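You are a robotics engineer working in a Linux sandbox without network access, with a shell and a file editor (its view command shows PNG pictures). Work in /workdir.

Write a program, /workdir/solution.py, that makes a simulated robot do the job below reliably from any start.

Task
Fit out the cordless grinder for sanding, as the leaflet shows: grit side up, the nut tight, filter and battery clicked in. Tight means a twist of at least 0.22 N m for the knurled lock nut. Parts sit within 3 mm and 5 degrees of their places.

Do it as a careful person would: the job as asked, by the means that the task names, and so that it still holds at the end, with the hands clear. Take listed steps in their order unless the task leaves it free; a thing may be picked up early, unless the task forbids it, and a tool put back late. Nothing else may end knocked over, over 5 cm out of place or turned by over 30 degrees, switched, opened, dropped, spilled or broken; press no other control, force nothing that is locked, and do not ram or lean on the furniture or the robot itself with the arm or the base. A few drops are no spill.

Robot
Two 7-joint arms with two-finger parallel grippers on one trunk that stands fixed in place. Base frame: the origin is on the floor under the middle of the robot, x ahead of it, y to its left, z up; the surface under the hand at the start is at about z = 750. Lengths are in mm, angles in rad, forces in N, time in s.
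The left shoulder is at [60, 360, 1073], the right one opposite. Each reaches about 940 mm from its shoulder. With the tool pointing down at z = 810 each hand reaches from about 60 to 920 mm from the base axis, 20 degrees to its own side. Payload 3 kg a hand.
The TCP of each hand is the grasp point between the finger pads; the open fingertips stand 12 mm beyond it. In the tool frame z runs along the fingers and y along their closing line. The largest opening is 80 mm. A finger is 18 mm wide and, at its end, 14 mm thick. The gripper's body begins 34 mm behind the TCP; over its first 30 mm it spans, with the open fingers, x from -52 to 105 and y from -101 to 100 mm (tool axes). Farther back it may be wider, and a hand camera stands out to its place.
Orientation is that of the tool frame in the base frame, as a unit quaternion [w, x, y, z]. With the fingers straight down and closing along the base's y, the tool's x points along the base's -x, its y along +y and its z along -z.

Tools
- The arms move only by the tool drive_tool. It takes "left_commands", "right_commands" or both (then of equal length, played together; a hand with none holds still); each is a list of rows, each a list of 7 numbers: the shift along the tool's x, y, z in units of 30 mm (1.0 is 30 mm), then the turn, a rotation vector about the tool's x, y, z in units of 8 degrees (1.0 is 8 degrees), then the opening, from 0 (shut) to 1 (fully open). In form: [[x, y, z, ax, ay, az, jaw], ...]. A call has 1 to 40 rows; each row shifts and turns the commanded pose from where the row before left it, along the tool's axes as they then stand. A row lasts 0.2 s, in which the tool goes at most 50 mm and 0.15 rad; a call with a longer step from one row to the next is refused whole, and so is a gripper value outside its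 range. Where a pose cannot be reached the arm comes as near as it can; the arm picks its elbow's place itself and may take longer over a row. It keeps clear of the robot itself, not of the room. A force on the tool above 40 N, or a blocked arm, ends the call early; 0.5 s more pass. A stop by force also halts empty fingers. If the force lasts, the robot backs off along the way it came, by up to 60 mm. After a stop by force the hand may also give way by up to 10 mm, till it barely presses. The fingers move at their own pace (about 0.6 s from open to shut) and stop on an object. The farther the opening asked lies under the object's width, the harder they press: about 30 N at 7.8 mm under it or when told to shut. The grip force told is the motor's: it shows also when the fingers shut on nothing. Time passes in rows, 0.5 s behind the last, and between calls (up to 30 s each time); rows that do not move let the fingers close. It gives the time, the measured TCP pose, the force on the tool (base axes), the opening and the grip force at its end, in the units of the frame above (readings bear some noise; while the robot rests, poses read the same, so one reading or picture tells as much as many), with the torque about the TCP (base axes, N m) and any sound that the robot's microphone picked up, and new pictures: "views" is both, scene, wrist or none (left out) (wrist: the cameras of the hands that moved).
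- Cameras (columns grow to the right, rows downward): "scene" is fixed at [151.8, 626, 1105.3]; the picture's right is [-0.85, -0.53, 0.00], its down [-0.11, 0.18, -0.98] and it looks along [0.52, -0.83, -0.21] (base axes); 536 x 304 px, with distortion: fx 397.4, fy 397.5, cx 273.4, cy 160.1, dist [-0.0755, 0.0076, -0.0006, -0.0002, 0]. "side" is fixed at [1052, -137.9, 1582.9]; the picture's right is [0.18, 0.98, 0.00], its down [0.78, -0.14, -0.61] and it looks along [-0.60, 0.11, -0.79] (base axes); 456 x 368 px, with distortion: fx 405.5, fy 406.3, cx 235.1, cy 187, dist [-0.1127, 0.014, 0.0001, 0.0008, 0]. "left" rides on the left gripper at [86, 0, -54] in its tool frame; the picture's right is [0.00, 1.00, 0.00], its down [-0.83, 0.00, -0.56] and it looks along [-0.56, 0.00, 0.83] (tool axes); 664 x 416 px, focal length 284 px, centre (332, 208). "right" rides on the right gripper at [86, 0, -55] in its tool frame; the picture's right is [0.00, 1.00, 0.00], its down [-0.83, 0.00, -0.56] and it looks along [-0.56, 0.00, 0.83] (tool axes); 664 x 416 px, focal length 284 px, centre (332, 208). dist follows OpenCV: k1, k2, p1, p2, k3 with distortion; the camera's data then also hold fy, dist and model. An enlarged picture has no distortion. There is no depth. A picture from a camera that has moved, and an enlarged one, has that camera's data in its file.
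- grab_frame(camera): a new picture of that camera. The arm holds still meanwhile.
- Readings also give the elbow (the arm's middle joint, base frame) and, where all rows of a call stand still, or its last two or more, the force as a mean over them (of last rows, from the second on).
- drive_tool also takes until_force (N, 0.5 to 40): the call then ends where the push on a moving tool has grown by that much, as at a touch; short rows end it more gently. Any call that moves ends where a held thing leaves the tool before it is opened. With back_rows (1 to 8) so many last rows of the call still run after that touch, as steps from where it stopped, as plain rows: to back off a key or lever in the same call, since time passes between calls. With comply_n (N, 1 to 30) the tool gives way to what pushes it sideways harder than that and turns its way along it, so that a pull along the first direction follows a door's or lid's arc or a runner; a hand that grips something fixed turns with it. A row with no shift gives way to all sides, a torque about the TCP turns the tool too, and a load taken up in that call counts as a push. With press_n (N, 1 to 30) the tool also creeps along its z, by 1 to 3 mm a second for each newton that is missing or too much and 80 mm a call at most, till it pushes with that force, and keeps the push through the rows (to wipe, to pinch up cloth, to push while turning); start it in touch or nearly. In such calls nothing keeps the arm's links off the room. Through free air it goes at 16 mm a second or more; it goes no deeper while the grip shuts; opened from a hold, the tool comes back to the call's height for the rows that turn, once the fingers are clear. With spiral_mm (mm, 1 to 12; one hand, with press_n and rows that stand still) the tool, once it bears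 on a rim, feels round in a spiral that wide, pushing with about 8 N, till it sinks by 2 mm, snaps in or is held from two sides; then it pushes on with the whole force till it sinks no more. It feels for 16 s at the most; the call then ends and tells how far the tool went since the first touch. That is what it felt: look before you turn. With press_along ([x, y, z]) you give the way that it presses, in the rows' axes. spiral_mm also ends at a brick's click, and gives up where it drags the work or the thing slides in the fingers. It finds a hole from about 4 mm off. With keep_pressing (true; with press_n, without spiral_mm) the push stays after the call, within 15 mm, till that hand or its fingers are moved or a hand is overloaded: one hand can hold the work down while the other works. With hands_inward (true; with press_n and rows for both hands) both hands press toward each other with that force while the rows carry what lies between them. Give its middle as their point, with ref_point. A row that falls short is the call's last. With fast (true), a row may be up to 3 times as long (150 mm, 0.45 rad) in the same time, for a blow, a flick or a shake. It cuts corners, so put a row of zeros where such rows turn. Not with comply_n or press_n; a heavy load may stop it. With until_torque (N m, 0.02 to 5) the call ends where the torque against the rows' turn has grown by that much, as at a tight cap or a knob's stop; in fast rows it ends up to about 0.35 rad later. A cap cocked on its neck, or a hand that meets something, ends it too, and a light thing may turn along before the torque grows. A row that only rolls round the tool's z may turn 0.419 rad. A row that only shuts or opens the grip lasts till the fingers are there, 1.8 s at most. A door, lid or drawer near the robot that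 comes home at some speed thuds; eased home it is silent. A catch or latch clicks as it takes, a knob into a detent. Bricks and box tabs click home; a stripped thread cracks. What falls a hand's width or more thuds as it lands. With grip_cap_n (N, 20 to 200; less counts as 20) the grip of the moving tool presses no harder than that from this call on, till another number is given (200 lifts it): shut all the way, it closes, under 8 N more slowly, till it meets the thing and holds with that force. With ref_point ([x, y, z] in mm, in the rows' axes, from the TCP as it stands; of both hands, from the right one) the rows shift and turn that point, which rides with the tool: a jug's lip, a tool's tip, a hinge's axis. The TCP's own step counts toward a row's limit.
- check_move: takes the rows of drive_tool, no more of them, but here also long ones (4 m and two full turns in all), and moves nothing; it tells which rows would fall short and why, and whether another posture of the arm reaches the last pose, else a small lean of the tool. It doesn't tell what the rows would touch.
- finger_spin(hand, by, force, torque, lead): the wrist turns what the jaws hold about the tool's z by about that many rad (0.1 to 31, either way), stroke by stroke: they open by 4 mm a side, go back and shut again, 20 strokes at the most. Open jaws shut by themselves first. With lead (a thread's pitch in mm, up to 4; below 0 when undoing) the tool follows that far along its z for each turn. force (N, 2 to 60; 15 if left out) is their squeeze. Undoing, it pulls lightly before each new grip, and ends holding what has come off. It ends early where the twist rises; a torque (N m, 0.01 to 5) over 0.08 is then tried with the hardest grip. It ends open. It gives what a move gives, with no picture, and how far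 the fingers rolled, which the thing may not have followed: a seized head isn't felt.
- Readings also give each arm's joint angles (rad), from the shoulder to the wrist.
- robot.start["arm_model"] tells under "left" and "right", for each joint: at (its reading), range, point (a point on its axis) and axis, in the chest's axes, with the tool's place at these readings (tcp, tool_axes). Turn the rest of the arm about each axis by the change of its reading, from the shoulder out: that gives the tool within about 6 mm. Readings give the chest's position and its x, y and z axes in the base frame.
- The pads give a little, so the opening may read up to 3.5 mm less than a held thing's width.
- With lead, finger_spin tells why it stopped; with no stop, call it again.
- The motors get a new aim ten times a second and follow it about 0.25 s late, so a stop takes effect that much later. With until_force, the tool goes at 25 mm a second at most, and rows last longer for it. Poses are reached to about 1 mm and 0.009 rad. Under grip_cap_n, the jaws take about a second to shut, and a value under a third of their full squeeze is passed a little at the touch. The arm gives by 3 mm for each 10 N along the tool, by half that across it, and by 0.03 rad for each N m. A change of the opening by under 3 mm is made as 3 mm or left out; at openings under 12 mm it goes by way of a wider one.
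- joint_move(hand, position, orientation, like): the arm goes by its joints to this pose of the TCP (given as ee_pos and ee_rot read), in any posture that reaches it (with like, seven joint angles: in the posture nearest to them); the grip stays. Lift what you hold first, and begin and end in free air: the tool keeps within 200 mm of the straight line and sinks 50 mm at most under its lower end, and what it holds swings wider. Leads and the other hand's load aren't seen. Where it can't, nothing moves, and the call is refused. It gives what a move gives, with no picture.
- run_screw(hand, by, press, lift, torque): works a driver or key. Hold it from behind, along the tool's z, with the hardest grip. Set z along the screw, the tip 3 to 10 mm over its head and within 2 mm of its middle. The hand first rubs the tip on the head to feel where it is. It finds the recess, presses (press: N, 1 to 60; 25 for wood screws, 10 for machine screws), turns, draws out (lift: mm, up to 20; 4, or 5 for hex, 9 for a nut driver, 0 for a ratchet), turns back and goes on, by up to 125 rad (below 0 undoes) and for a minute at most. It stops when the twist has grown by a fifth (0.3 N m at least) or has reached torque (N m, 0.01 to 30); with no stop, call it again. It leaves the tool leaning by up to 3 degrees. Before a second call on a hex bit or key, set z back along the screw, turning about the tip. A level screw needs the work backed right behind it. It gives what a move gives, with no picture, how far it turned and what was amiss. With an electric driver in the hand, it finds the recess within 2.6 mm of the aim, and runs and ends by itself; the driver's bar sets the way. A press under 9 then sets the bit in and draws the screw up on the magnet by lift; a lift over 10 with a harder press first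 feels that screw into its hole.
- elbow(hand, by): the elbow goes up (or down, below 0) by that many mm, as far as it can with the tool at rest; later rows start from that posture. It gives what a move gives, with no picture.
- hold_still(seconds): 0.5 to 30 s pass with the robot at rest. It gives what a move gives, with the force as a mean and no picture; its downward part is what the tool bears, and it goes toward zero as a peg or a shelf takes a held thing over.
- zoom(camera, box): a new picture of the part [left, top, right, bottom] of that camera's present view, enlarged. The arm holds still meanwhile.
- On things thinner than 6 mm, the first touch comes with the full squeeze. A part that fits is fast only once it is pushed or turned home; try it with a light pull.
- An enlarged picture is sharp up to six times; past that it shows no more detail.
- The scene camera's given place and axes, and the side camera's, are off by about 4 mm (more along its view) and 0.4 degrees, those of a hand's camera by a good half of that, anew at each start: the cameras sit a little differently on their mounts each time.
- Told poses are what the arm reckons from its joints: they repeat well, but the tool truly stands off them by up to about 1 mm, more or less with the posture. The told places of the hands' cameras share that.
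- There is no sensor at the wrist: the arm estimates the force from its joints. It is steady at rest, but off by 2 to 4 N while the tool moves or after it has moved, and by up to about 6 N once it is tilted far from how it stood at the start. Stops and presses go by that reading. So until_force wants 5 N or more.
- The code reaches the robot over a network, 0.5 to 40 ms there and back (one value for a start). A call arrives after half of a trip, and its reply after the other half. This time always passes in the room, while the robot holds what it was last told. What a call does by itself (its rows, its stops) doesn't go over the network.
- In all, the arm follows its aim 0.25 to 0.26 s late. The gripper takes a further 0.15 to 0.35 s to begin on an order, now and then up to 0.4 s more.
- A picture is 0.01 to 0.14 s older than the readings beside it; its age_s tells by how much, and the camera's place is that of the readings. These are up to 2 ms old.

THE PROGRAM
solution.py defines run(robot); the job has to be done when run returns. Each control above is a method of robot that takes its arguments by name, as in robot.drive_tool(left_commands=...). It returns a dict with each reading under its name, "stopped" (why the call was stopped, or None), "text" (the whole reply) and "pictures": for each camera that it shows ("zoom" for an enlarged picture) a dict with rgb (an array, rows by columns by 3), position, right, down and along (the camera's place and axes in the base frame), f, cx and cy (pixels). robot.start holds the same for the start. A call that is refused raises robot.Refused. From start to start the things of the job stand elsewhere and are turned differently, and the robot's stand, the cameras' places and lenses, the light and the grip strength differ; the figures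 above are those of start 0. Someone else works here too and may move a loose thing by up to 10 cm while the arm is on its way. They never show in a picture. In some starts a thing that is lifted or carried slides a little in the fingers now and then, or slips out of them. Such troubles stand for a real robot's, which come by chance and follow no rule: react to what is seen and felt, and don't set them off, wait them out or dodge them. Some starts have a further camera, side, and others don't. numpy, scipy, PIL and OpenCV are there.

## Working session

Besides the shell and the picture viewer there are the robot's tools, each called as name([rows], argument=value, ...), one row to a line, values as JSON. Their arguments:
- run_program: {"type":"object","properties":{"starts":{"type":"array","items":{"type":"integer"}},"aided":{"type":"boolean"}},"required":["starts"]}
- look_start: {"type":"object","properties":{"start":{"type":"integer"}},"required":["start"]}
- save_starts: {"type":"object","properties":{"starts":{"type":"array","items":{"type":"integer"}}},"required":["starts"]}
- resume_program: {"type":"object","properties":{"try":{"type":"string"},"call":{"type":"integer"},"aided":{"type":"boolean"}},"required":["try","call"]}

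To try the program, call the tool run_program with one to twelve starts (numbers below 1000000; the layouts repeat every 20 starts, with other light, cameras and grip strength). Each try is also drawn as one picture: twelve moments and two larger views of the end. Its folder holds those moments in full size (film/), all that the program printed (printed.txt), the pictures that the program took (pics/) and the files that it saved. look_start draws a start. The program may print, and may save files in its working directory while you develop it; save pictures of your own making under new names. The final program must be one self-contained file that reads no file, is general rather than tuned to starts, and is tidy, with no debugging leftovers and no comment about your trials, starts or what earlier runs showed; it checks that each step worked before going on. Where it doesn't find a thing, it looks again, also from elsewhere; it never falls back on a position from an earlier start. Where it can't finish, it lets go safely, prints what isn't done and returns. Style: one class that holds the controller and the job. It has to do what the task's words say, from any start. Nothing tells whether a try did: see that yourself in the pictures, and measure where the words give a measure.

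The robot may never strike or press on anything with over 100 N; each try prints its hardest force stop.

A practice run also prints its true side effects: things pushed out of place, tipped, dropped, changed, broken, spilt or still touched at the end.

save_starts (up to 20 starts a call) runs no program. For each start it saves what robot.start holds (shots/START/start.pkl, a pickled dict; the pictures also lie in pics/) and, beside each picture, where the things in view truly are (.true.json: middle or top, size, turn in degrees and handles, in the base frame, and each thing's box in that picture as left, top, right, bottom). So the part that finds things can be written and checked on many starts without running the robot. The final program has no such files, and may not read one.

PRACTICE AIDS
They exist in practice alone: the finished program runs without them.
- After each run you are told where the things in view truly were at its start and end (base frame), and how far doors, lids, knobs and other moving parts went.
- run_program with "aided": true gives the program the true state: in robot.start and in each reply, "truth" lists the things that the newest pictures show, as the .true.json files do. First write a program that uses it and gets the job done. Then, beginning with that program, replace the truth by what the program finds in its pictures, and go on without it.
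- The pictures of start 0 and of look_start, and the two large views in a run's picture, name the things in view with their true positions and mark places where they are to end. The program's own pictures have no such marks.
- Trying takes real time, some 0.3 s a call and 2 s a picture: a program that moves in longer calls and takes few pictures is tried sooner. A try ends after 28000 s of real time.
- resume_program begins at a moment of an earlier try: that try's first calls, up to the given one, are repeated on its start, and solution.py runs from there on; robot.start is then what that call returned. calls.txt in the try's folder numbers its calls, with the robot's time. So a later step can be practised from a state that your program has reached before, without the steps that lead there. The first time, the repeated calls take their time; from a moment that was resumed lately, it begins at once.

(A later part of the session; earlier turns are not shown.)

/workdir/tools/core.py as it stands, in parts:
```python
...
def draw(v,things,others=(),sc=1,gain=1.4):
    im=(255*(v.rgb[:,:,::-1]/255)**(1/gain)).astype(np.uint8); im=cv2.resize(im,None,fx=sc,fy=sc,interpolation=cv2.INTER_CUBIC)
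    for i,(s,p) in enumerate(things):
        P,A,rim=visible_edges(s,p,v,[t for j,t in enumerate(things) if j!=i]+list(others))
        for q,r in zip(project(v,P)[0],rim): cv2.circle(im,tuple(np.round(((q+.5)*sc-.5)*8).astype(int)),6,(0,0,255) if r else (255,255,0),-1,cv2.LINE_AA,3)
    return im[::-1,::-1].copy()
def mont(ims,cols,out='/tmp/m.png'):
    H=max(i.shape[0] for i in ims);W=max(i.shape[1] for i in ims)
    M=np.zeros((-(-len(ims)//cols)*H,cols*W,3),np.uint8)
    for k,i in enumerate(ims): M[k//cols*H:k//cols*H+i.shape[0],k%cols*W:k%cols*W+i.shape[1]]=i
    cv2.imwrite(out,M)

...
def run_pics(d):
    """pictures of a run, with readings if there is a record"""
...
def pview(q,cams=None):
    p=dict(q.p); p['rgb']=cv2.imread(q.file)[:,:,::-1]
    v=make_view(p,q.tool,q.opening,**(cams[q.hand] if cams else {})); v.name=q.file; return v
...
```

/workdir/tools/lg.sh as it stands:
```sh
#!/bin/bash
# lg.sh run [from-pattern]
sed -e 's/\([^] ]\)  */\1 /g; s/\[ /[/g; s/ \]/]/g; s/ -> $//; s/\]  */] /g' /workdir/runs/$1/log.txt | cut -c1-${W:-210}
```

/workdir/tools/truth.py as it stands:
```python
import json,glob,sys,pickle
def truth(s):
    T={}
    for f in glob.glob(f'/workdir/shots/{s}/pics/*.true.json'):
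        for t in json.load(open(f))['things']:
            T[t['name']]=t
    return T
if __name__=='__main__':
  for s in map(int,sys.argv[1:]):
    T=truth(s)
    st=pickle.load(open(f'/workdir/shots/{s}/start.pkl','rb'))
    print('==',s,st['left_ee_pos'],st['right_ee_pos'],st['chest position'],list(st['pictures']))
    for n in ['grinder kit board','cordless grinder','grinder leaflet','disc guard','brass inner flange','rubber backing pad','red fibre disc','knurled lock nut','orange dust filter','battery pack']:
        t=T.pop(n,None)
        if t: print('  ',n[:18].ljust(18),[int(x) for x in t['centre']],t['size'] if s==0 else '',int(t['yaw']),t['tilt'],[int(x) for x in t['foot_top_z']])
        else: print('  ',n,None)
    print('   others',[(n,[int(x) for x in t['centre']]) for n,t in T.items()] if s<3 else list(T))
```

run_program(starts=[311,312,313,314,315,316,317,319,320,323,326,329])

```text
start 311: the program ran to its end; ended at 747 s after 401 calls; force stops 0; side effects: none; picture: runs/065_start311/film.png
truly, at the start (base frame, mm): disc guard middle [710.0, 197.0, 785.0], turned -90.0 degrees; brass inner flange middle [552.0, -294.0, 772.0], turned 109.0 degrees; rubber backing pad middle [715.0, 50.0, 803.0], turned -90.0 degrees; red fibre disc middle [715.0, -85.0, 805.0], turned -90.0 degrees; knurled lock nut middle [610.0, -250.0, 774.0], turned -90.0 degrees; orange dust filter middle [710.0, -235.0, 793.0], turned -90.0 degrees; battery pack middle [692.0, 294.0, 785.0], turned 90.0 degrees; cordless grinder middle [604.0, -21.0, 833.0], turned -90.0 degrees; used sanding disc middle [535.0, 455.0, 851.0], turned -90.0 degrees; grinder pad middle [535.0, 455.0, 844.0], turned to 0.0 degrees (shut 0.0, open 360.0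); glue spreader middle [575.0, 605.0, 1021.0], turned -65.0 degrees; grinder leaflet middle [866.0, -35.0, 901.0], turned -90.0 degrees; grinder kit board middle [720.0, -35.0, 785.0], turned -90.0 degrees; laminate chip middle [720.0, -350.0, 751.0], turned 50.0 degrees; flat file middle [605.0, 375.0, 752.0], turned 3.0 degrees; angle grinder middle [656.0, 455.0, 786.0], turned 180.0 degrees
truly, at the end (base frame, mm): disc guard middle [604.0, -111.0, 857.0], turned -90.0 degrees; brass inner flange middle [605.0, -130.0, 856.0], turned 109.0 degrees; rubber backing pad middle [605.0, -129.0, 868.0], turned 2.0 degrees; red fibre disc middle [603.0, -130.0, 876.0], turned 10.0 degrees; knurled lock nut middle [604.0, -129.0, 882.0], turned -96.0 degrees; orange dust filter middle [605.0, 21.0, 831.0], turned -90.0 degrees; battery pack middle [605.0, 96.0, 822.0], turned -90.0 degrees; used sanding disc middle [535.0, 455.0, 851.0], turned -90.0 degrees; grinder pad middle [535.0, 455.0, 844.0], turned to 0.0 degrees (shut 0.0, open 360.0); cut-off glue bottle middle [575.0, 605.0, 885.0], turned -90.0 degrees; laminate chip middle [475.0, 535.0, 751.0], turned -65.0 degrees; angle grinder middle [656.0, 455.0, 786.0], turned 180.0 degrees; grinder switch middle [633.0, 489.0, 780.0], slid to 0.0 (shut 0.0, open 11.0)
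truly, parts that move: grinder pad turns from 0 (shut) to 360 (open) degrees: 0 at the start, 0 to 0 on the way, 0 at the end; grinder switch slides from 0 (shut) to 11 (open) mm: 0 at the start, 0 to 0 on the way, 0 at the end
The grinder is fitted out.

start 312: the program ran to its end; ended at 717 s after 375 calls; force stops 0; side effects: none; picture: runs/065_start312/film.png
truly, at the start (base frame, mm): disc guard middle [580.0, 239.0, 774.0], turned 93.0 degrees; brass inner flange middle [491.0, -279.0, 772.0], turned -45.0 degrees; rubber backing pad middle [715.0, 0.0, 803.0], turned -90.0 degrees; red fibre disc middle [715.0, -135.0, 805.0], turned -90.0 degrees; knurled lock nut middle [640.0, -252.0, 774.0], turned -164.0 degrees; orange dust filter middle [710.0, -285.0, 793.0], turned -90.0 degrees; battery pack middle [565.0, 147.0, 806.0], turned -90.0 degrees; used sanding disc middle [535.0, 405.0, 851.0], turned -90.0 degrees; grinder pad middle [535.0, 405.0, 844.0], turned to 0.0 degrees (shut 0.0, open 360.0); glue spreader middle [575.0, 555.0, 1021.0], turned -65.0 degrees; cordless grinder middle [604.0, -71.0, 833.0], turned -90.0 degrees; laminate chip middle [390.0, -365.0, 751.0], turned -30.0 degrees; flat file middle [605.0, 325.0, 752.0], turned 3.0 degrees; angle grinder middle [656.0, 405.0, 786.0], turned 180.0 degrees; cut-off glue bottle middle [575.0, 555.0, 885.0], turned -90.0 degrees
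truly, at the end (base frame, mm): disc guard middle [606.0, -163.0, 857.0], turned -90.0 degrees; brass inner flange middle [606.0, -180.0, 856.0], turned -54.0 degrees; rubber backing pad middle [606.0, -180.0, 868.0], turned 2.0 degrees; red fibre disc middle [604.0, -180.0, 876.0], turned 9.0 degrees; knurled lock nut middle [606.0, -181.0, 882.0], turned 72.0 degrees; orange dust filter middle [605.0, -31.0, 831.0], turned 90.0 degrees; battery pack middle [605.0, 45.0, 822.0], turned -90.0 degrees; glue spreader middle [575.0, 555.0, 1021.0], turned -65.0 degrees; used sanding disc middle [535.0, 405.0, 851.0], turned -90.0 degrees; grinder pad middle [535.0, 405.0, 844.0], turned to 0.0 degrees (shut 0.0, open 360.0); cut-off glue bottle middle [575.0, 555.0, 885.0], turned -90.0 degrees; angle grinder middle [656.0, 405.0, 786.0], turned 180.0 degrees; laminate chip middle [390.0, -365.0, 751.0], turned -30.0 degrees; laminate chip middle [490.0, 575.0, 751.0], turned 30.0 degrees
truly, parts that move: grinder pad turns from 0 (shut) to 360 (open) degrees: 0 at the start, 0 to 0 on the way, 0 at the end
Fitting the filter: the filter slipped out of the fingers.
Fitting the battery: the battery is no longer where it was.
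The grinder is fitted out.

start 313: the program ran to its end; ended at 635 s after 320 calls; force stops 0; side effects: none; picture: runs/065_start313/film.png
truly, at the start (base frame, mm): disc guard middle [710.0, 247.0, 785.0], turned -90.0 degrees; brass inner flange middle [438.0, -175.0, 754.0], turned 7.0 degrees; rubber backing pad middle [715.0, 100.0, 803.0], turned -90.0 degrees; red fibre disc middle [715.0, -35.0, 805.0], turned -90.0 degrees; knurled lock nut middle [620.0, -162.0, 774.0], turned -69.0 degrees; orange dust filter middle [710.0, -185.0, 792.0], turned -90.0 degrees; battery pack middle [565.0, 247.0, 806.0], turned -90.0 degrees; used sanding disc middle [535.0, 505.0, 851.0], turned -90.0 degrees; grinder pad middle [535.0, 505.0, 844.0], turned to 0.0 degrees (shut 0.0, open 360.0); cordless grinder middle [604.0, 29.0, 833.0], turned -90.0 degrees; glue spreader middle [575.0, 655.0, 1021.0], turned -65.0 degrees; flat file middle [605.0, 425.0, 752.0], turned 3.0 degrees; laminate chip middle [390.0, -265.0, 751.0], turned -30.0 degrees; angle grinder middle [656.0, 505.0, 786.0], turned 180.0 degrees; grinder kit board middle [720.0, 15.0, 785.0], turned -90.0 degrees; grinder leaflet middle [866.0, 15.0, 901.0], turned -90.0 degrees
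truly, at the end (base frame, mm): disc guard middle [605.0, -61.0, 857.0], turned -90.0 degrees; brass inner flange middle [605.0, -79.0, 856.0], turned 6.0 degrees; rubber backing pad middle [606.0, -79.0, 868.0], turned -1.0 degrees; red fibre disc middle [604.0, -80.0, 876.0], turned 37.0 degrees; knurled lock nut middle [605.0, -79.0, 882.0], turned -73.0 degrees; orange dust filter middle [605.0, 71.0, 831.0], turned -90.0 degrees; battery pack middle [605.0, 146.0, 822.0], turned -90.0 degrees; used sanding disc middle [535.0, 505.0, 851.0], turned -90.0 degrees; grinder pad middle [535.0, 505.0, 844.0], turned to 0.0 degrees (shut 0.0, open 360.0); angle grinder middle [656.0, 505.0, 786.0], turned 180.0 degrees
truly, parts that move: grinder pad turns from 0 (shut) to 360 (open) degrees: 0 at the start, 0 to 0 on the way, 0 at the end; grinder switch slides from 0 (shut) to 11 (open) mm: 0 at the start, 0 to 0 on the way, 0 at the end
The grinder is fitted out.

start 314: the program ran to its end; ended at 704 s after 385 calls; force stops 0; side effects: none; picture: runs/065_start314/film.png
truly, at the start (base frame, mm): disc guard middle [672.0, 233.0, 785.0], turned 148.0 degrees; brass inner flange middle [489.0, -238.0, 772.0], turned 59.0 degrees; rubber backing pad middle [715.0, 50.0, 803.0], turned -90.0 degrees; red fibre disc middle [715.0, -85.0, 805.0], turned -90.0 degrees; knurled lock nut middle [633.0, -200.0, 774.0], turned 155.0 degrees; orange dust filter middle [710.0, -235.0, 792.0], turned -90.0 degrees; battery pack middle [565.0, 197.0, 806.0], turned -90.0 degrees; cordless grinder middle [604.0, -21.0, 833.0], turned -90.0 degrees; laminate chip middle [720.0, -350.0, 751.0], turned 50.0 degrees; laminate chip middle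 [390.0, -315.0, 751.0], turned -30.0 degrees; used sanding disc middle [535.0, 455.0, 851.0], turned -90.0 degrees; grinder kit board middle [720.0, -35.0, 785.0], turned -90.0 degrees; grinder pad middle [535.0, 455.0, 844.0], turned to 0.0 degrees (shut 0.0, open 360.0); grinder leaflet middle [866.0, -35.0, 901.0], turned -90.0 degrees; glue spreader middle [575.0, 605.0, 1021.0], turned -65.0 degrees; flat file middle [605.0, 375.0, 752.0], turned 3.0 degrees
truly, at the end (base frame, mm): disc guard middle [604.0, -111.0, 857.0], turned -90.0 degrees; brass inner flange middle [605.0, -130.0, 856.0], turned 66.0 degrees; rubber backing pad middle [604.0, -130.0, 868.0], turned -1.0 degrees; red fibre disc middle [604.0, -130.0, 876.0], turned 7.0 degrees; knurled lock nut middle [604.0, -129.0, 882.0], turned 37.0 degrees; orange dust filter middle [605.0, 21.0, 831.0], turned -90.0 degrees; battery pack middle [605.0, 96.0, 822.0], turned -90.0 degrees; glue spreader middle [575.0, 605.0, 1021.0], turned -65.0 degrees; used sanding disc middle [535.0, 455.0, 851.0], turned -90.0 degrees; grinder pad middle [535.0, 455.0, 844.0], turned to 0.0 degrees (shut 0.0, open 360.0); cut-off glue bottle middle [575.0, 605.0, 885.0], turned -90.0 degrees; angle grinder middle [656.0, 455.0, 786.0], turned 180.0 degrees; grinder switch middle [633.0, 489.0, 780.0], slid to 0.0 (shut 0.0, open 11.0)
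truly, parts that move: grinder pad turns from 0 (shut) to 360 (open) degrees: 0 at the start, 0 to 0 on the way, 0 at the end; grinder switch slides from 0 (shut) to 11 (open) mm: 0 at the start, 0 to 0 on the way, 0 at the end
Fitting the flange: the flange slipped out of the fingers.
Fitting the flange: the fingers did not get hold of the flange.
The grinder is fitted out.

start 315: the program ran to its end; ended at 749 s after 398 calls; force stops 0; side effects: none; picture: runs/065_start315/film.png
truly, at the start (base frame, mm): disc guard middle [662.0, 292.0, 774.0], turned -92.0 degrees; brass inner flange middle [493.0, -62.0, 754.0], turned -47.0 degrees; rubber backing pad middle [765.0, 50.0, 803.0], turned -90.0 degrees; red fibre disc middle [765.0, -85.0, 805.0], turned -90.0 degrees; knurled lock nut middle [660.0, -250.0, 774.0], turned -90.0 degrees; orange dust filter middle [760.0, -235.0, 793.0], turned -90.0 degrees; battery pack middle [654.0, 188.0, 792.0], turned -159.0 degrees; used sanding disc middle [585.0, 455.0, 851.0], turned -90.0 degrees; grinder pad middle [585.0, 455.0, 844.0], turned to 0.0 degrees (shut 0.0, open 360.0); glue spreader middle [625.0, 605.0, 1021.0], turned -65.0 degrees; flat file middle [655.0, 375.0, 752.0], turned 3.0 degrees; angle grinder middle [706.0, 455.0, 786.0], turned 180.0 degrees; cut-off glue bottle middle [625.0, 605.0, 885.0], turned -90.0 degrees; laminate chip middle [440.0, -315.0, 751.0], turned -30.0 degrees; cordless grinder middle [654.0, -21.0, 833.0], turned -90.0 degrees; laminate chip middle [525.0, 535.0, 751.0], turned -65.0 degrees
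truly, at the end (base frame, mm): disc guard middle [655.0, -113.0, 857.0], turned -90.0 degrees; brass inner flange middle [655.0, -130.0, 856.0], turned -55.0 degrees; rubber backing pad middle [656.0, -130.0, 868.0], turned 9.0 degrees; red fibre disc middle [654.0, -131.0, 876.0], turned 8.0 degrees; knurled lock nut middle [655.0, -131.0, 882.0], turned 23.0 degrees; orange dust filter middle [655.0, 19.0, 831.0], turned -90.0 degrees; battery pack middle [655.0, 94.0, 822.0], turned -90.0 degrees; glue spreader middle [625.0, 605.0, 1021.0], turned -65.0 degrees; used sanding disc middle [585.0, 455.0, 851.0], turned -90.0 degrees; grinder pad middle [585.0, 455.0, 844.0], turned to 0.0 degrees (shut 0.0, open 360.0); cut-off glue bottle middle [625.0, 605.0, 885.0], turned -90.0 degrees
truly, parts that move: grinder pad turns from 0 (shut) to 360 (open) degrees: 0 at the start, 0 to 0 on the way, 0 at the end
The grinder is fitted out.

start 316: the program ran to its end; ended at 687 s after 356 calls; force stops 0; side effects: none; picture: runs/065_start316/film.png
truly, at the start (base frame, mm): disc guard middle [723.0, 222.0, 785.0], turned -156.0 degrees; brass inner flange middle [568.0, -171.0, 772.0], turned -61.0 degrees; rubber backing pad middle [765.0, 50.0, 803.0], turned -90.0 degrees; red fibre disc middle [765.0, -85.0, 805.0], turned -90.0 degrees; knurled lock nut middle [641.0, -216.0, 774.0], turned 94.0 degrees; orange dust filter middle [760.0, -235.0, 792.0], turned -90.0 degrees; battery pack middle [615.0, 197.0, 806.0], turned -90.0 degrees; cordless grinder middle [654.0, -21.0, 833.0], turned -90.0 degrees; used sanding disc middle [585.0, 455.0, 851.0], turned -90.0 degrees; grinder pad middle [585.0, 455.0, 844.0],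 turned to 0.0 degrees (shut 0.0, open 360.0); grinder kit board middle [770.0, -35.0, 785.0], turned -90.0 degrees; glue spreader middle [625.0, 605.0, 1021.0], turned -65.0 degrees; flat file middle [655.0, 375.0, 752.0], turned 3.0 degrees; grinder leaflet middle [916.0, -35.0, 901.0], turned -90.0 degrees
truly, at the end (base frame, mm): disc guard middle [655.0, -112.0, 857.0], turned -90.0 degrees; brass inner flange middle [656.0, -130.0, 856.0], turned -53.0 degrees; rubber backing pad middle [656.0, -130.0, 868.0], turned 0.0 degrees; red fibre disc middle [654.0, -130.0, 876.0], turned 9.0 degrees; knurled lock nut middle [655.0, -130.0, 882.0], turned -62.0 degrees; orange dust filter middle [655.0, 20.0, 831.0], turned -90.0 degrees; battery pack middle [655.0, 95.0, 822.0], turned -90.0 degrees; glue spreader middle [625.0, 605.0, 1021.0], turned -65.0 degrees; used sanding disc middle [585.0, 455.0, 851.0], turned -90.0 degrees; grinder pad middle [585.0, 455.0, 844.0], turned to 0.0 degrees (shut 0.0, open 360.0); cut-off glue bottle middle [625.0, 605.0, 885.0], turned -90.0 degrees
truly, parts that move: grinder pad turns from 0 (shut) to 360 (open) degrees: 0 at the start, 0 to 0 on the way, 0 at the end
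The grinder is fitted out.

start 317: the program ran to its end; ended at 842 s after 418 calls; force stops 0; side effects: none; picture: runs/065_start317/film.png
truly, at the start (base frame, mm): disc guard middle [710.0, 147.0, 785.0], turned -90.0 degrees; brass inner flange middle [437.0, -192.0, 754.0], turned 162.0 degrees; rubber backing pad middle [715.0, 0.0, 803.0], turned -90.0 degrees; red fibre disc middle [715.0, -135.0, 805.0], turned -90.0 degrees; knurled lock nut middle [628.0, -280.0, 774.0], turned 169.0 degrees; orange dust filter middle [710.0, -285.0, 793.0], turned -90.0 degrees; battery pack middle [618.0, 250.0, 782.0], turned 82.0 degrees; used sanding disc middle [535.0, 405.0, 851.0], turned -90.0 degrees; grinder pad middle [535.0, 405.0, 844.0], turned to 0.0 degrees (shut 0.0, open 360.0); cordless grinder middle [604.0, -71.0, 833.0], turned -90.0 degrees; flat file middle [605.0, 325.0, 752.0], turned 3.0 degrees; angle grinder middle [656.0, 405.0, 786.0], turned 180.0 degrees; glue spreader middle [575.0, 555.0, 1021.0], turned -65.0 degrees; grinder switch middle [633.0, 439.0, 780.0], slid to 0.0 (shut 0.0, open 11.0); grinder kit board middle [720.0, -85.0, 785.0], turned -90.0 degrees; cut-off glue bottle middle [575.0, 555.0, 885.0], turned -90.0 degrees
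truly, at the end (base frame, mm): disc guard middle [605.0, -162.0, 857.0], turned -90.0 degrees; brass inner flange middle [606.0, -180.0, 856.0], turned 140.0 degrees; rubber backing pad middle [605.0, -180.0, 868.0], turned -2.0 degrees; red fibre disc middle [604.0, -181.0, 876.0], turned 6.0 degrees; knurled lock nut middle [605.0, -180.0, 882.0], turned 155.0 degrees; orange dust filter middle [605.0, -30.0, 831.0], turned -90.0 degrees; battery pack middle [605.0, 45.0, 822.0], turned -90.0 degrees; glue spreader middle [575.0, 555.0, 1021.0], turned -65.0 degrees; used sanding disc middle [535.0, 405.0, 851.0], turned -90.0 degrees; grinder pad middle [535.0, 405.0, 844.0], turned to 0.0 degrees (shut 0.0, open 360.0); cut-off glue bottle middle [575.0, 555.0, 885.0], turned -90.0 degrees; angle grinder middle [656.0, 405.0, 786.0], turned 180.0 degrees; grinder switch middle [633.0, 439.0, 780.0], slid to 0.0 (shut 0.0, open 11.0); laminate chip middle [390.0, -365.0, 751.0], turned -30.0 degrees
truly, parts that move: grinder pad turns from 0 (shut) to 360 (open) degrees: 0 at the start, 0 to 0 on the way, 0 at the end; grinder switch slides from 0 (shut) to 11 (open) mm: 0 at the start, 0 to 0 on the way, 0 at the end; spindle lock button slides from 0 (shut) to 4 (open) mm: -0 at the start, -0 to -0 on the way, -0 at the end
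Fitting the flange: the flange slipped out of the fingers.
Fitting the lock nut: the lock nut slipped out of the fingers.
The grinder is fitted out.

start 319: the program ran to its end; ended at 698 s after 364 calls; force stops 0; side effects: none; picture: runs/065_start319/film.png
truly, at the start (base frame, mm): disc guard middle [710.0, 247.0, 785.0], turned -90.0 degrees; brass inner flange middle [504.0, -223.0, 772.0], turned -132.0 degrees; rubber backing pad middle [715.0, 100.0, 803.0], turned -90.0 degrees; red fibre disc middle [715.0, -35.0, 805.0], turned -90.0 degrees; knurled lock nut middle [585.0, -166.0, 774.0], turned 29.0 degrees; orange dust filter middle [710.0, -185.0, 792.0], turned -90.0 degrees; battery pack middle [581.0, 284.0, 792.0], turned 10.0 degrees; used sanding disc middle [535.0, 505.0, 851.0], turned -90.0 degrees; grinder pad middle [535.0, 505.0, 844.0], turned to 0.0 degrees (shut 0.0, open 360.0); glue spreader middle [575.0, 655.0, 1021.0], turned -65.0 degrees; cordless grinder middle [604.0, 29.0, 833.0], turned -90.0 degrees; flat file middle [605.0, 425.0, 752.0], turned 3.0 degrees; angle grinder middle [656.0, 505.0, 786.0], turned 180.0 degrees; laminate chip middle [390.0, -265.0, 751.0], turned -30.0 degrees; cut-off glue bottle middle [575.0, 655.0, 885.0], turned -90.0 degrees; grinder switch middle [633.0, 539.0, 780.0], slid to 0.0 (shut 0.0, open 11.0)
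truly, at the end (base frame, mm): disc guard middle [605.0, -62.0, 857.0], turned -91.0 degrees; brass inner flange middle [606.0, -80.0, 856.0], turned -133.0 degrees; rubber backing pad middle [605.0, -80.0, 868.0], turned 2.0 degrees; red fibre disc middle [604.0, -80.0, 876.0], turned 39.0 degrees; knurled lock nut middle [605.0, -80.0, 882.0], turned -4.0 degrees; orange dust filter middle [605.0, 70.0, 831.0], turned -90.0 degrees; battery pack middle [605.0, 145.0, 822.0], turned -90.0 degrees; glue spreader middle [575.0, 655.0, 1021.0], turned -65.0 degrees; used sanding disc middle [535.0, 505.0, 851.0], turned -90.0 degrees; grinder pad middle [535.0, 505.0, 844.0], turned to 0.0 degrees (shut 0.0, open 360.0); cut-off glue bottle middle [575.0, 655.0, 885.0], turned -90.0 degrees; laminate chip middle [475.0, 585.0, 751.0], turned -65.0 degrees
truly, parts that move: grinder pad turns from 0 (shut) to 360 (open) degrees: 0 at the start, 0 to 0 on the way, 0 at the end; grinder switch slides from 0 (shut) to 11 (open) mm: 0 at the start, 0 to 0 on the way, 0 at the end
The grinder is fitted out.

start 320: the program ran to its end; ended at 807 s after 439 calls; force stops 0; side effects: none; picture: runs/065_start320/film.png
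truly, at the start (base frame, mm): disc guard middle [710.0, 147.0, 785.0], turned -90.0 degrees; brass inner flange middle [466.0, -21.0, 764.0], turned 73.0 degrees; rubber backing pad middle [715.0, 0.0, 803.0], turned -90.0 degrees; red fibre disc middle [715.0, -135.0, 805.0], turned -90.0 degrees; knurled lock nut middle [642.0, -319.0, 774.0], turned 103.0 degrees; orange dust filter middle [710.0, -285.0, 793.0], turned -90.0 degrees; battery pack middle [576.0, 182.0, 792.0], turned 100.0 degrees; cordless grinder middle [604.0, -71.0, 833.0], turned -90.0 degrees; used sanding disc middle [535.0, 405.0, 851.0], turned -90.0 degrees; grinder pad middle [535.0, 405.0, 844.0], turned to 0.0 degrees (shut 0.0, open 360.0); laminate chip middle [390.0, -365.0, 751.0], turned -30.0 degrees; glue spreader middle [575.0, 555.0, 1021.0], turned -65.0 degrees; flat file middle [605.0, 325.0, 752.0], turned 3.0 degrees; grinder kit board middle [720.0, -85.0, 785.0], turned -90.0 degrees; angle grinder middle [656.0, 405.0, 786.0], turned -180.0 degrees
truly, at the end (base frame, mm): disc guard middle [605.0, -162.0, 857.0], turned -89.0 degrees; brass inner flange middle [606.0, -180.0, 856.0], turned -145.0 degrees; rubber backing pad middle [606.0, -180.0, 868.0], turned 1.0 degrees; red fibre disc middle [604.0, -181.0, 876.0], turned 11.0 degrees; knurled lock nut middle [605.0, -180.0, 882.0], turned -32.0 degrees; orange dust filter middle [605.0, -30.0, 831.0], turned -90.0 degrees; battery pack middle [605.0, 45.0, 822.0], turned -90.0 degrees; glue spreader middle [575.0, 555.0, 1021.0], turned -65.0 degrees; used sanding disc middle [535.0, 405.0, 851.0], turned -90.0 degrees; grinder pad middle [535.0, 405.0, 844.0], turned to 0.0 degrees (shut 0.0, open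 360.0); cut-off glue bottle middle [575.0, 555.0, 885.0], turned -90.0 degrees; angle grinder middle [656.0, 405.0, 786.0], turned -180.0 degrees; laminate chip middle [390.0, -365.0, 751.0], turned -30.0 degrees
truly, parts that move: grinder pad turns from 0 (shut) to 360 (open) degrees: 0 at the start, 0 to 0 on the way, 0 at the end
Fitting the lock nut: the lock nut slipped out of the fingers.
Fitting the battery: the battery slipped out of the fingers.
The grinder is fitted out.

start 323: the program ran to its end; ended at 631 s after 333 calls; force stops 0; side effects: none; picture: runs/065_start323/film.png
truly, at the start (base frame, mm): disc guard middle [726.0, 375.0, 785.0], turned -165.0 degrees; brass inner flange middle [555.0, 207.0, 772.0], turned 3.0 degrees; rubber backing pad middle [765.0, 200.0, 803.0], turned -90.0 degrees; red fibre disc middle [765.0, 65.0, 805.0], turned -90.0 degrees; knurled lock nut middle [688.0, -88.0, 774.0], turned -112.0 degrees; orange dust filter middle [760.0, -85.0, 792.0], turned -90.0 degrees; battery pack middle [615.0, 347.0, 806.0], turned -90.0 degrees; used sanding disc middle [585.0, 605.0, 851.0], turned -90.0 degrees; grinder pad middle [585.0, 605.0, 844.0], turned to 0.0 degrees (shut 0.0, open 360.0); glue spreader middle [625.0, 755.0, 1021.0], turned -65.0 degrees; laminate chip middle [440.0, -165.0, 751.0], turned -30.0 degrees; cordless grinder middle [654.0, 129.0, 833.0], turned -90.0 degrees; cut-off glue bottle middle [625.0, 755.0, 885.0], turned -90.0 degrees; flat file middle [655.0, 525.0, 752.0], turned 3.0 degrees; angle grinder middle [706.0, 605.0, 786.0], turned 180.0 degrees; laminate chip middle [770.0, -200.0, 751.0], turned 50.0 degrees
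truly, at the end (base frame, mm): disc guard middle [655.0, 38.0, 857.0], turned -90.0 degrees; brass inner flange middle [655.0, 19.0, 856.0], turned 5.0 degrees; rubber backing pad middle [655.0, 20.0, 868.0], turned 0.0 degrees; red fibre disc middle [654.0, 19.0, 876.0], turned 32.0 degrees; knurled lock nut middle [655.0, 20.0, 882.0], turned -116.0 degrees; orange dust filter middle [655.0, 170.0, 831.0], turned -90.0 degrees; battery pack middle [656.0, 245.0, 822.0], turned -90.0 degrees; used sanding disc middle [585.0, 605.0, 851.0], turned -90.0 degrees; grinder pad middle [585.0, 605.0, 844.0], turned to 0.0 degrees (shut 0.0, open 360.0); glue spreader middle [625.0, 755.0, 1021.0], turned -65.0 degrees
truly, parts that move: grinder pad turns from 0 (shut) to 360 (open) degrees: 0 at the start, 0 to 0 on the way, 0 at the end
The grinder is fitted out.

start 326: the program ran to its end; ended at 819 s after 426 calls; force stops 0; side effects: none; picture: runs/065_start326/film.png
truly, at the start (base frame, mm): disc guard middle [692.0, 247.0, 771.0], turned -5.0 degrees; brass inner flange middle [537.0, 38.0, 772.0], turned -94.0 degrees; rubber backing pad middle [715.0, 0.0, 803.0], turned -90.0 degrees; red fibre disc middle [715.0, -135.0, 805.0], turned -90.0 degrees; knurled lock nut middle [676.0, -225.0, 774.0], turned 58.0 degrees; orange dust filter middle [710.0, -285.0, 793.0], turned -90.0 degrees; battery pack middle [600.0, 278.0, 778.0], turned 93.0 degrees; used sanding disc middle [535.0, 405.0, 851.0], turned -90.0 degrees; grinder pad middle [535.0, 405.0, 844.0], turned to 0.0 degrees (shut 0.0, open 360.0); glue spreader middle [575.0, 555.0, 1021.0], turned -65.0 degrees; cordless grinder middle [604.0, -71.0,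 833.0], turned -90.0 degrees; flat file middle [605.0, 325.0, 752.0], turned 3.0 degrees; angle grinder middle [656.0, 405.0, 786.0], turned -180.0 degrees; cut-off glue bottle middle [575.0, 555.0, 885.0], turned -90.0 degrees; grinder switch middle [633.0, 439.0, 780.0], slid to 0.0 (shut 0.0, open 11.0); grinder kit board middle [720.0, -85.0, 785.0], turned -90.0 degrees
truly, at the end (base frame, mm): disc guard middle [605.0, -161.0, 857.0], turned -91.0 degrees; brass inner flange middle [605.0, -179.0, 856.0], turned -98.0 degrees; rubber backing pad middle [605.0, -179.0, 868.0], turned -1.0 degrees; red fibre disc middle [605.0, -180.0, 876.0], turned 8.0 degrees; knurled lock nut middle [604.0, -179.0, 882.0], turned -102.0 degrees; orange dust filter middle [605.0, -29.0, 831.0], turned -90.0 degrees; battery pack middle [605.0, 46.0, 822.0], turned -89.0 degrees; glue spreader middle [575.0, 555.0, 1021.0], turned -65.0 degrees; used sanding disc middle [535.0, 405.0, 851.0], turned -90.0 degrees; grinder pad middle [535.0, 405.0, 844.0], turned to 0.0 degrees (shut 0.0, open 360.0); cut-off glue bottle middle [575.0, 555.0, 885.0], turned -90.0 degrees; laminate chip middle [475.0, 485.0, 751.0], turned -65.0 degrees; angle grinder middle [656.0, 405.0, 786.0], turned -180.0 degrees; grinder switch middle [633.0, 439.0, 780.0], slid to 0.0 (shut 0.0, open 11.0); laminate chip middle [390.0, -365.0, 751.0], turned -30.0 degrees
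truly, parts that move: grinder pad turns from 0 (shut) to 360 (open) degrees: 0 at the start, 0 to 0 on the way, 0 at the end; grinder switch slides from 0 (shut) to 11 (open) mm: 0 at the start, 0 to 0 on the way, 0 at the end
The grinder is fitted out.

start 329: the program ran to its end; ended at 708 s after 373 calls; force stops 0; side effects: none; picture: runs/065_start329/film.png
truly, at the start (base frame, mm): disc guard middle [663.0, 296.0, 785.0], turned -180.0 degrees; brass inner flange middle [443.0, -10.0, 754.0], turned 172.0 degrees; rubber backing pad middle [715.0, 100.0, 803.0], turned -90.0 degrees; red fibre disc middle [715.0, -35.0, 805.0], turned -90.0 degrees; knurled lock nut middle [636.0, -158.0, 774.0], turned 147.0 degrees; orange dust filter middle [710.0, -185.0, 792.0], turned -90.0 degrees; battery pack middle [565.0, 269.0, 792.0], turned -141.0 degrees; used sanding disc middle [535.0, 505.0, 851.0], turned -90.0 degrees; grinder pad middle [535.0, 505.0, 844.0], turned to 0.0 degrees (shut 0.0, open 360.0); glue spreader middle [575.0, 655.0, 1021.0], turned -65.0 degrees; flat file middle [605.0, 425.0, 752.0], turned 3.0 degrees; angle grinder middle [656.0, 505.0, 786.0], turned -180.0 degrees; cordless grinder middle [604.0, 29.0, 833.0], turned -90.0 degrees; grinder switch middle [633.0, 539.0, 780.0], slid to 0.0 (shut 0.0, open 11.0); grinder leaflet middle [866.0, 15.0, 901.0], turned -90.0 degrees; cut-off glue bottle middle [575.0, 655.0, 885.0], turned -90.0 degrees
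truly, at the end (base frame, mm): disc guard middle [605.0, -62.0, 857.0], turned -88.0 degrees; brass inner flange middle [606.0, -80.0, 856.0], turned 172.0 degrees; rubber backing pad middle [605.0, -80.0, 868.0], turned 0.0 degrees; red fibre disc middle [604.0, -80.0, 876.0], turned 41.0 degrees; knurled lock nut middle [605.0, -80.0, 882.0], turned 42.0 degrees; orange dust filter middle [605.0, 70.0, 831.0], turned -90.0 degrees; battery pack middle [605.0, 145.0, 822.0], turned -90.0 degrees; glue spreader middle [575.0, 655.0, 1021.0], turned -65.0 degrees; used sanding disc middle [535.0, 505.0, 851.0], turned -90.0 degrees; grinder pad middle [535.0, 505.0, 844.0], turned to 0.0 degrees (shut 0.0, open 360.0); cut-off glue bottle middle [575.0, 655.0, 885.0], turned -90.0 degrees
truly, parts that move: grinder pad turns from 0 (shut) to 360 (open) degrees: 0 at the start, 0 to 0 on the way, 0 at the end; grinder switch slides from 0 (shut) to 11 (open) mm: 0 at the start, 0 to 0 on the way, 0 at the end
The grinder is fitted out.
```

```bash
cd /workdir && W=190 tools/lg.sh 065_start312 | grep -A110 "install filter" | grep -v "sight_kit\|travel\|\* [lr][a-z]* \[\|line_up\|is_fitted\|release\|back_off" | head -60; python3 - <<'E'
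exec(open('/workdir/tools/core.py').read())
import re
ims=[]
for s in (312,313):
    d='/workdir/runs/065_start%d'%s; L=open(d+'/log.txt').read(); P=run_pics(d)
    cs=[int(c)+1 for c in re.findall(r'\[(\d+)\] +inspect filter',L)]
    last=[q for q in P if not q.zoom][-1]
    for q in [q for q in P if q.call in cs]+[last]: ims.append(draw(pview(q),[]))
mont(ims,2)
E
```

```text
[276] install filter -> (73s)
[276] click_in filter !! the filter slipped out of the fingers
[276] fetch filter -> <[0. 150. 38.2] [0. 0. 0.]> (9s)
[276] approach filter -> {hand=right grip={pose=<[-0. -0. 50.] [-127.3 127.3 0.]> width=8 cost=0.00 fits=True} opening=22 target=<[0. 150. 38.2] [0. 0. 0.]>} (6s)
[276] plan_fitting filter -> {hand=right grip={pose=<[-0. -0. 50.] [-127.3 127.3 0.]> width=8 cost=0.00 fits=True} opening=22 target=<[0. 150. 38.2] [0. 0. 0.]>}
[279] sight filter -> True <[105.3 -104.7 0.] [0.4 -0.1 -0.1]> m0.96 n246
[282] * right {'until_force': 9} [105.8 -105.5 50.1] F [0. 0.2 2.6] o 21.8 
[282] take filter {hand=right grip={pose=<[-0. -0. 50.] [-127.3 127.3 0.]> width=8 cost=0.00 fits=True} opening=22 target=<[0. 150. 38.2] [0. 0. 0.]>}
[284] * right {'until_force': 15} [105.5 -105.5 75.3] F [-0.5 -0.6 -0.9] o 7.0 
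[284] sight_held -> in hand <[-1.1 0.2 49.2] [-127.2 127.3 -0.6]> at <[105.6 -104.3 26.] [0.4 -0.1 0.1]> m0.94
[285] lower filter <[0. 150. 38.2] [0. 0. 0.]> 12 !! the filter slipped out of the fingers
[288] recover
[288] find filter -> (16s)
[288] survey [80.5 -44.44 201.76] -> (16s)
[288] look_at [60. -44.44 0.] -> view
[292] search filter view -> <[94.4 -69.3 -0.1] [-0.1 0.2 2.2]> (12s)
[292] examine filter <[94.4 -69.1 0.8] [-0.1 -0.6 2.3]> -> {part=filter place=<[94.4 -69.3 -0.1] [-0.1 0.2 2.2]> merit=0.91} (6s)
[293] click_in filter -> (44s)
[293] fetch filter -> <[0. 150. 38.2] [0. 0. 180.]> (11s)
[293] approach filter -> {hand=right grip={pose=<[0. -0.4 51.9] [-119.3 -119.3 -15.7]> width=8 cost=1.50 fits=True} opening=22 target=<[0. 150. 38.2] [0. 0. 180.]>} (7s)
[293] plan_fitting filter -> {hand=right grip={pose=<[0. -0.4 51.9] [-119.3 -119.3 -15.7]> width=8 cost=1.50 fits=True} opening=22 target=<[0. 150. 38.2] [0. 0. 180.]>}
[296] sight filter -> True <[94.5 -69.1 0.3] [0.5 -0.2 2.3]> m0.96 n210
[299] * right {'until_force': 9} [94.8 -69.5 52.4] F [-3.2 0.5 0.2] o 22.4 
[299] take filter {hand=right grip={pose=<[0. -0.4 51.9] [-119.3 -119.3 -15.7]> width=8 cost=1.50 fits=True} opening=22 target=<[0. 150. 38.2] [0. 0. 180.]>} -> (5s)
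[301] * right {'until_force': 15} [94.5 -69. 77.3] F [-2.4 0.4 -1.1] o 7.0 
[301] sight_held -> in hand <[-14.7 0.3 49.7] [118.9 118.3 16.7]> at <[94.9 -69.7 25.5] [-0.5 -0.2 2.5]> m0.97
[302] lower filter <[0. 150. 38.2] [0. 0. 180.]> 12 -> (22s)
[306] sight_held -> in hand <[-15.7 -0.2 53.7] [119.2 118.7 16.5]> at <[0.8 149.5 98.4] [-0.8 0.5 179.9]> m0.92
[309] * right {'until_force': 15} [0.1 150.1 130.2] F [-2.6 1.5 2.3] o 7.0 
[309] sight_held -> in hand <[-15.7 -0.1 54.2] [119.2 119. 16.5]> at <[-0. 150.7 73.7] [-0.1 0. -180.]> m0.92
[313] * right {'until_force': 7} [-0.2 150.3 95.2] F [-0.8 -1. 1.7] o 7.0 
[313] sight_held -> in hand <[-16.1 -0.5 54.3] [119.2 119.2 16.6]> at <[0.2 151.4 38.5] [0.5 0. -179.9]> m0.95
[315] * right {'until_force': 14} [0.1 150. 93.8] F [-2.6 -1.4 -0.4] o 7.0 {'heard': 'snap'} stopped in row 12 (right hand): TOUCH
[317] inspect filter -> <[0.4 150.3 37.7] [0.3 -0.4 -0.2]>
[318] keep_guard_level -> (4s)
[318] look_at [0. 0. 72.] 250 -> view
[322] inspect guard -> <[0.1 1.6 71.7] [0.2 0.1 0.]>
[323] install battery -> (112s)
[323] click_in battery !! the battery is no longer where it was
[323] fetch battery !! the battery is no longer where it was
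[323] approach battery !! the battery is no longer where it was
[323] plan_fitting battery -> {hand=right grip={pose=<[-0. -0. 22.3] [-127.3 127.3 0.]> width=56 cost=0.00 fits=True} opening=70 target=<[0. 229. 54.] [0. 0. 0.]>}
[326] sight battery -> False <[-39.6 330.8 37.6] [-0.3 -0.3 -0.1]> m0.12 n162
[327] lose battery
[327] search battery view -> <[-82.7 276.3 38.5] [-0.4 0.1 10.6]> (12s)
[327] examine battery <[-82.4 275.9 38.2] [0.1 0.2 10.8]> -> {part=battery place=<[-82.7 276.3 38.5] [-0.4 0.1 10.6]> merit=0.88} (6s)
[328] recover
[328] find battery -> (5s)
[328] survey [-82.69 276.34 38.55] -> (5s)
[328] look_at [-82.69 276.34 0.] -> view (4s)
[331] sight battery -> True <[-82.5 276.5 39.1] [0.2 -0.7 10.7]> m0.91 n113
[332] click_in battery -> (88s)
[332] fetch battery -> <[0. 229. 54.] [0. 0. 0.]> (13s)
[332] approach battery -> {hand=right grip={pose=<[-0. -0. 22.3] [-127.3 127.3 0.]> width=56 cost=0.00 fits=True} opening=70 target=<[0. 229. 54.] [0. 0. 0.]>} (6s)
[332] plan_fitting battery -> {hand=right grip={pose=<[-0. -0. 22.3] [-127.3 127.3 0.]> width=56 cost=0.00 fits=True} opening=70 target=<[0. 229. 54.] [0. 0. 0.]>}
[335] sight battery -> True <[-82.8 277.1 37.6] [-0.4 -0.2 10.8]> m0.91 n206
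[338] * right {'until_force': 9} [-82.8 277.7 59.6] F [-2. -0.1 0.5] o 69.9 
[338] take battery {hand=right grip={pose=<[-0. -0. 22.3] [-127.3 127.3 0.]> width=56 cost=0.00 fits=True} opening=70 target=<[0. 229. 54.] [0. 0. 0.]>} -> (7s)
[340] * right {'until_force': 15} [-83. 277.3 85.2] F [-0.9 -1.2 -1.7] o 55.9 
[340] sight_held -> in hand <[-0.3 0.1 21.9] [-127. 127.4 -0.]> at <[-83.2 277.4 63.3] [-0.3 -0.1 11.]> m0.89
```

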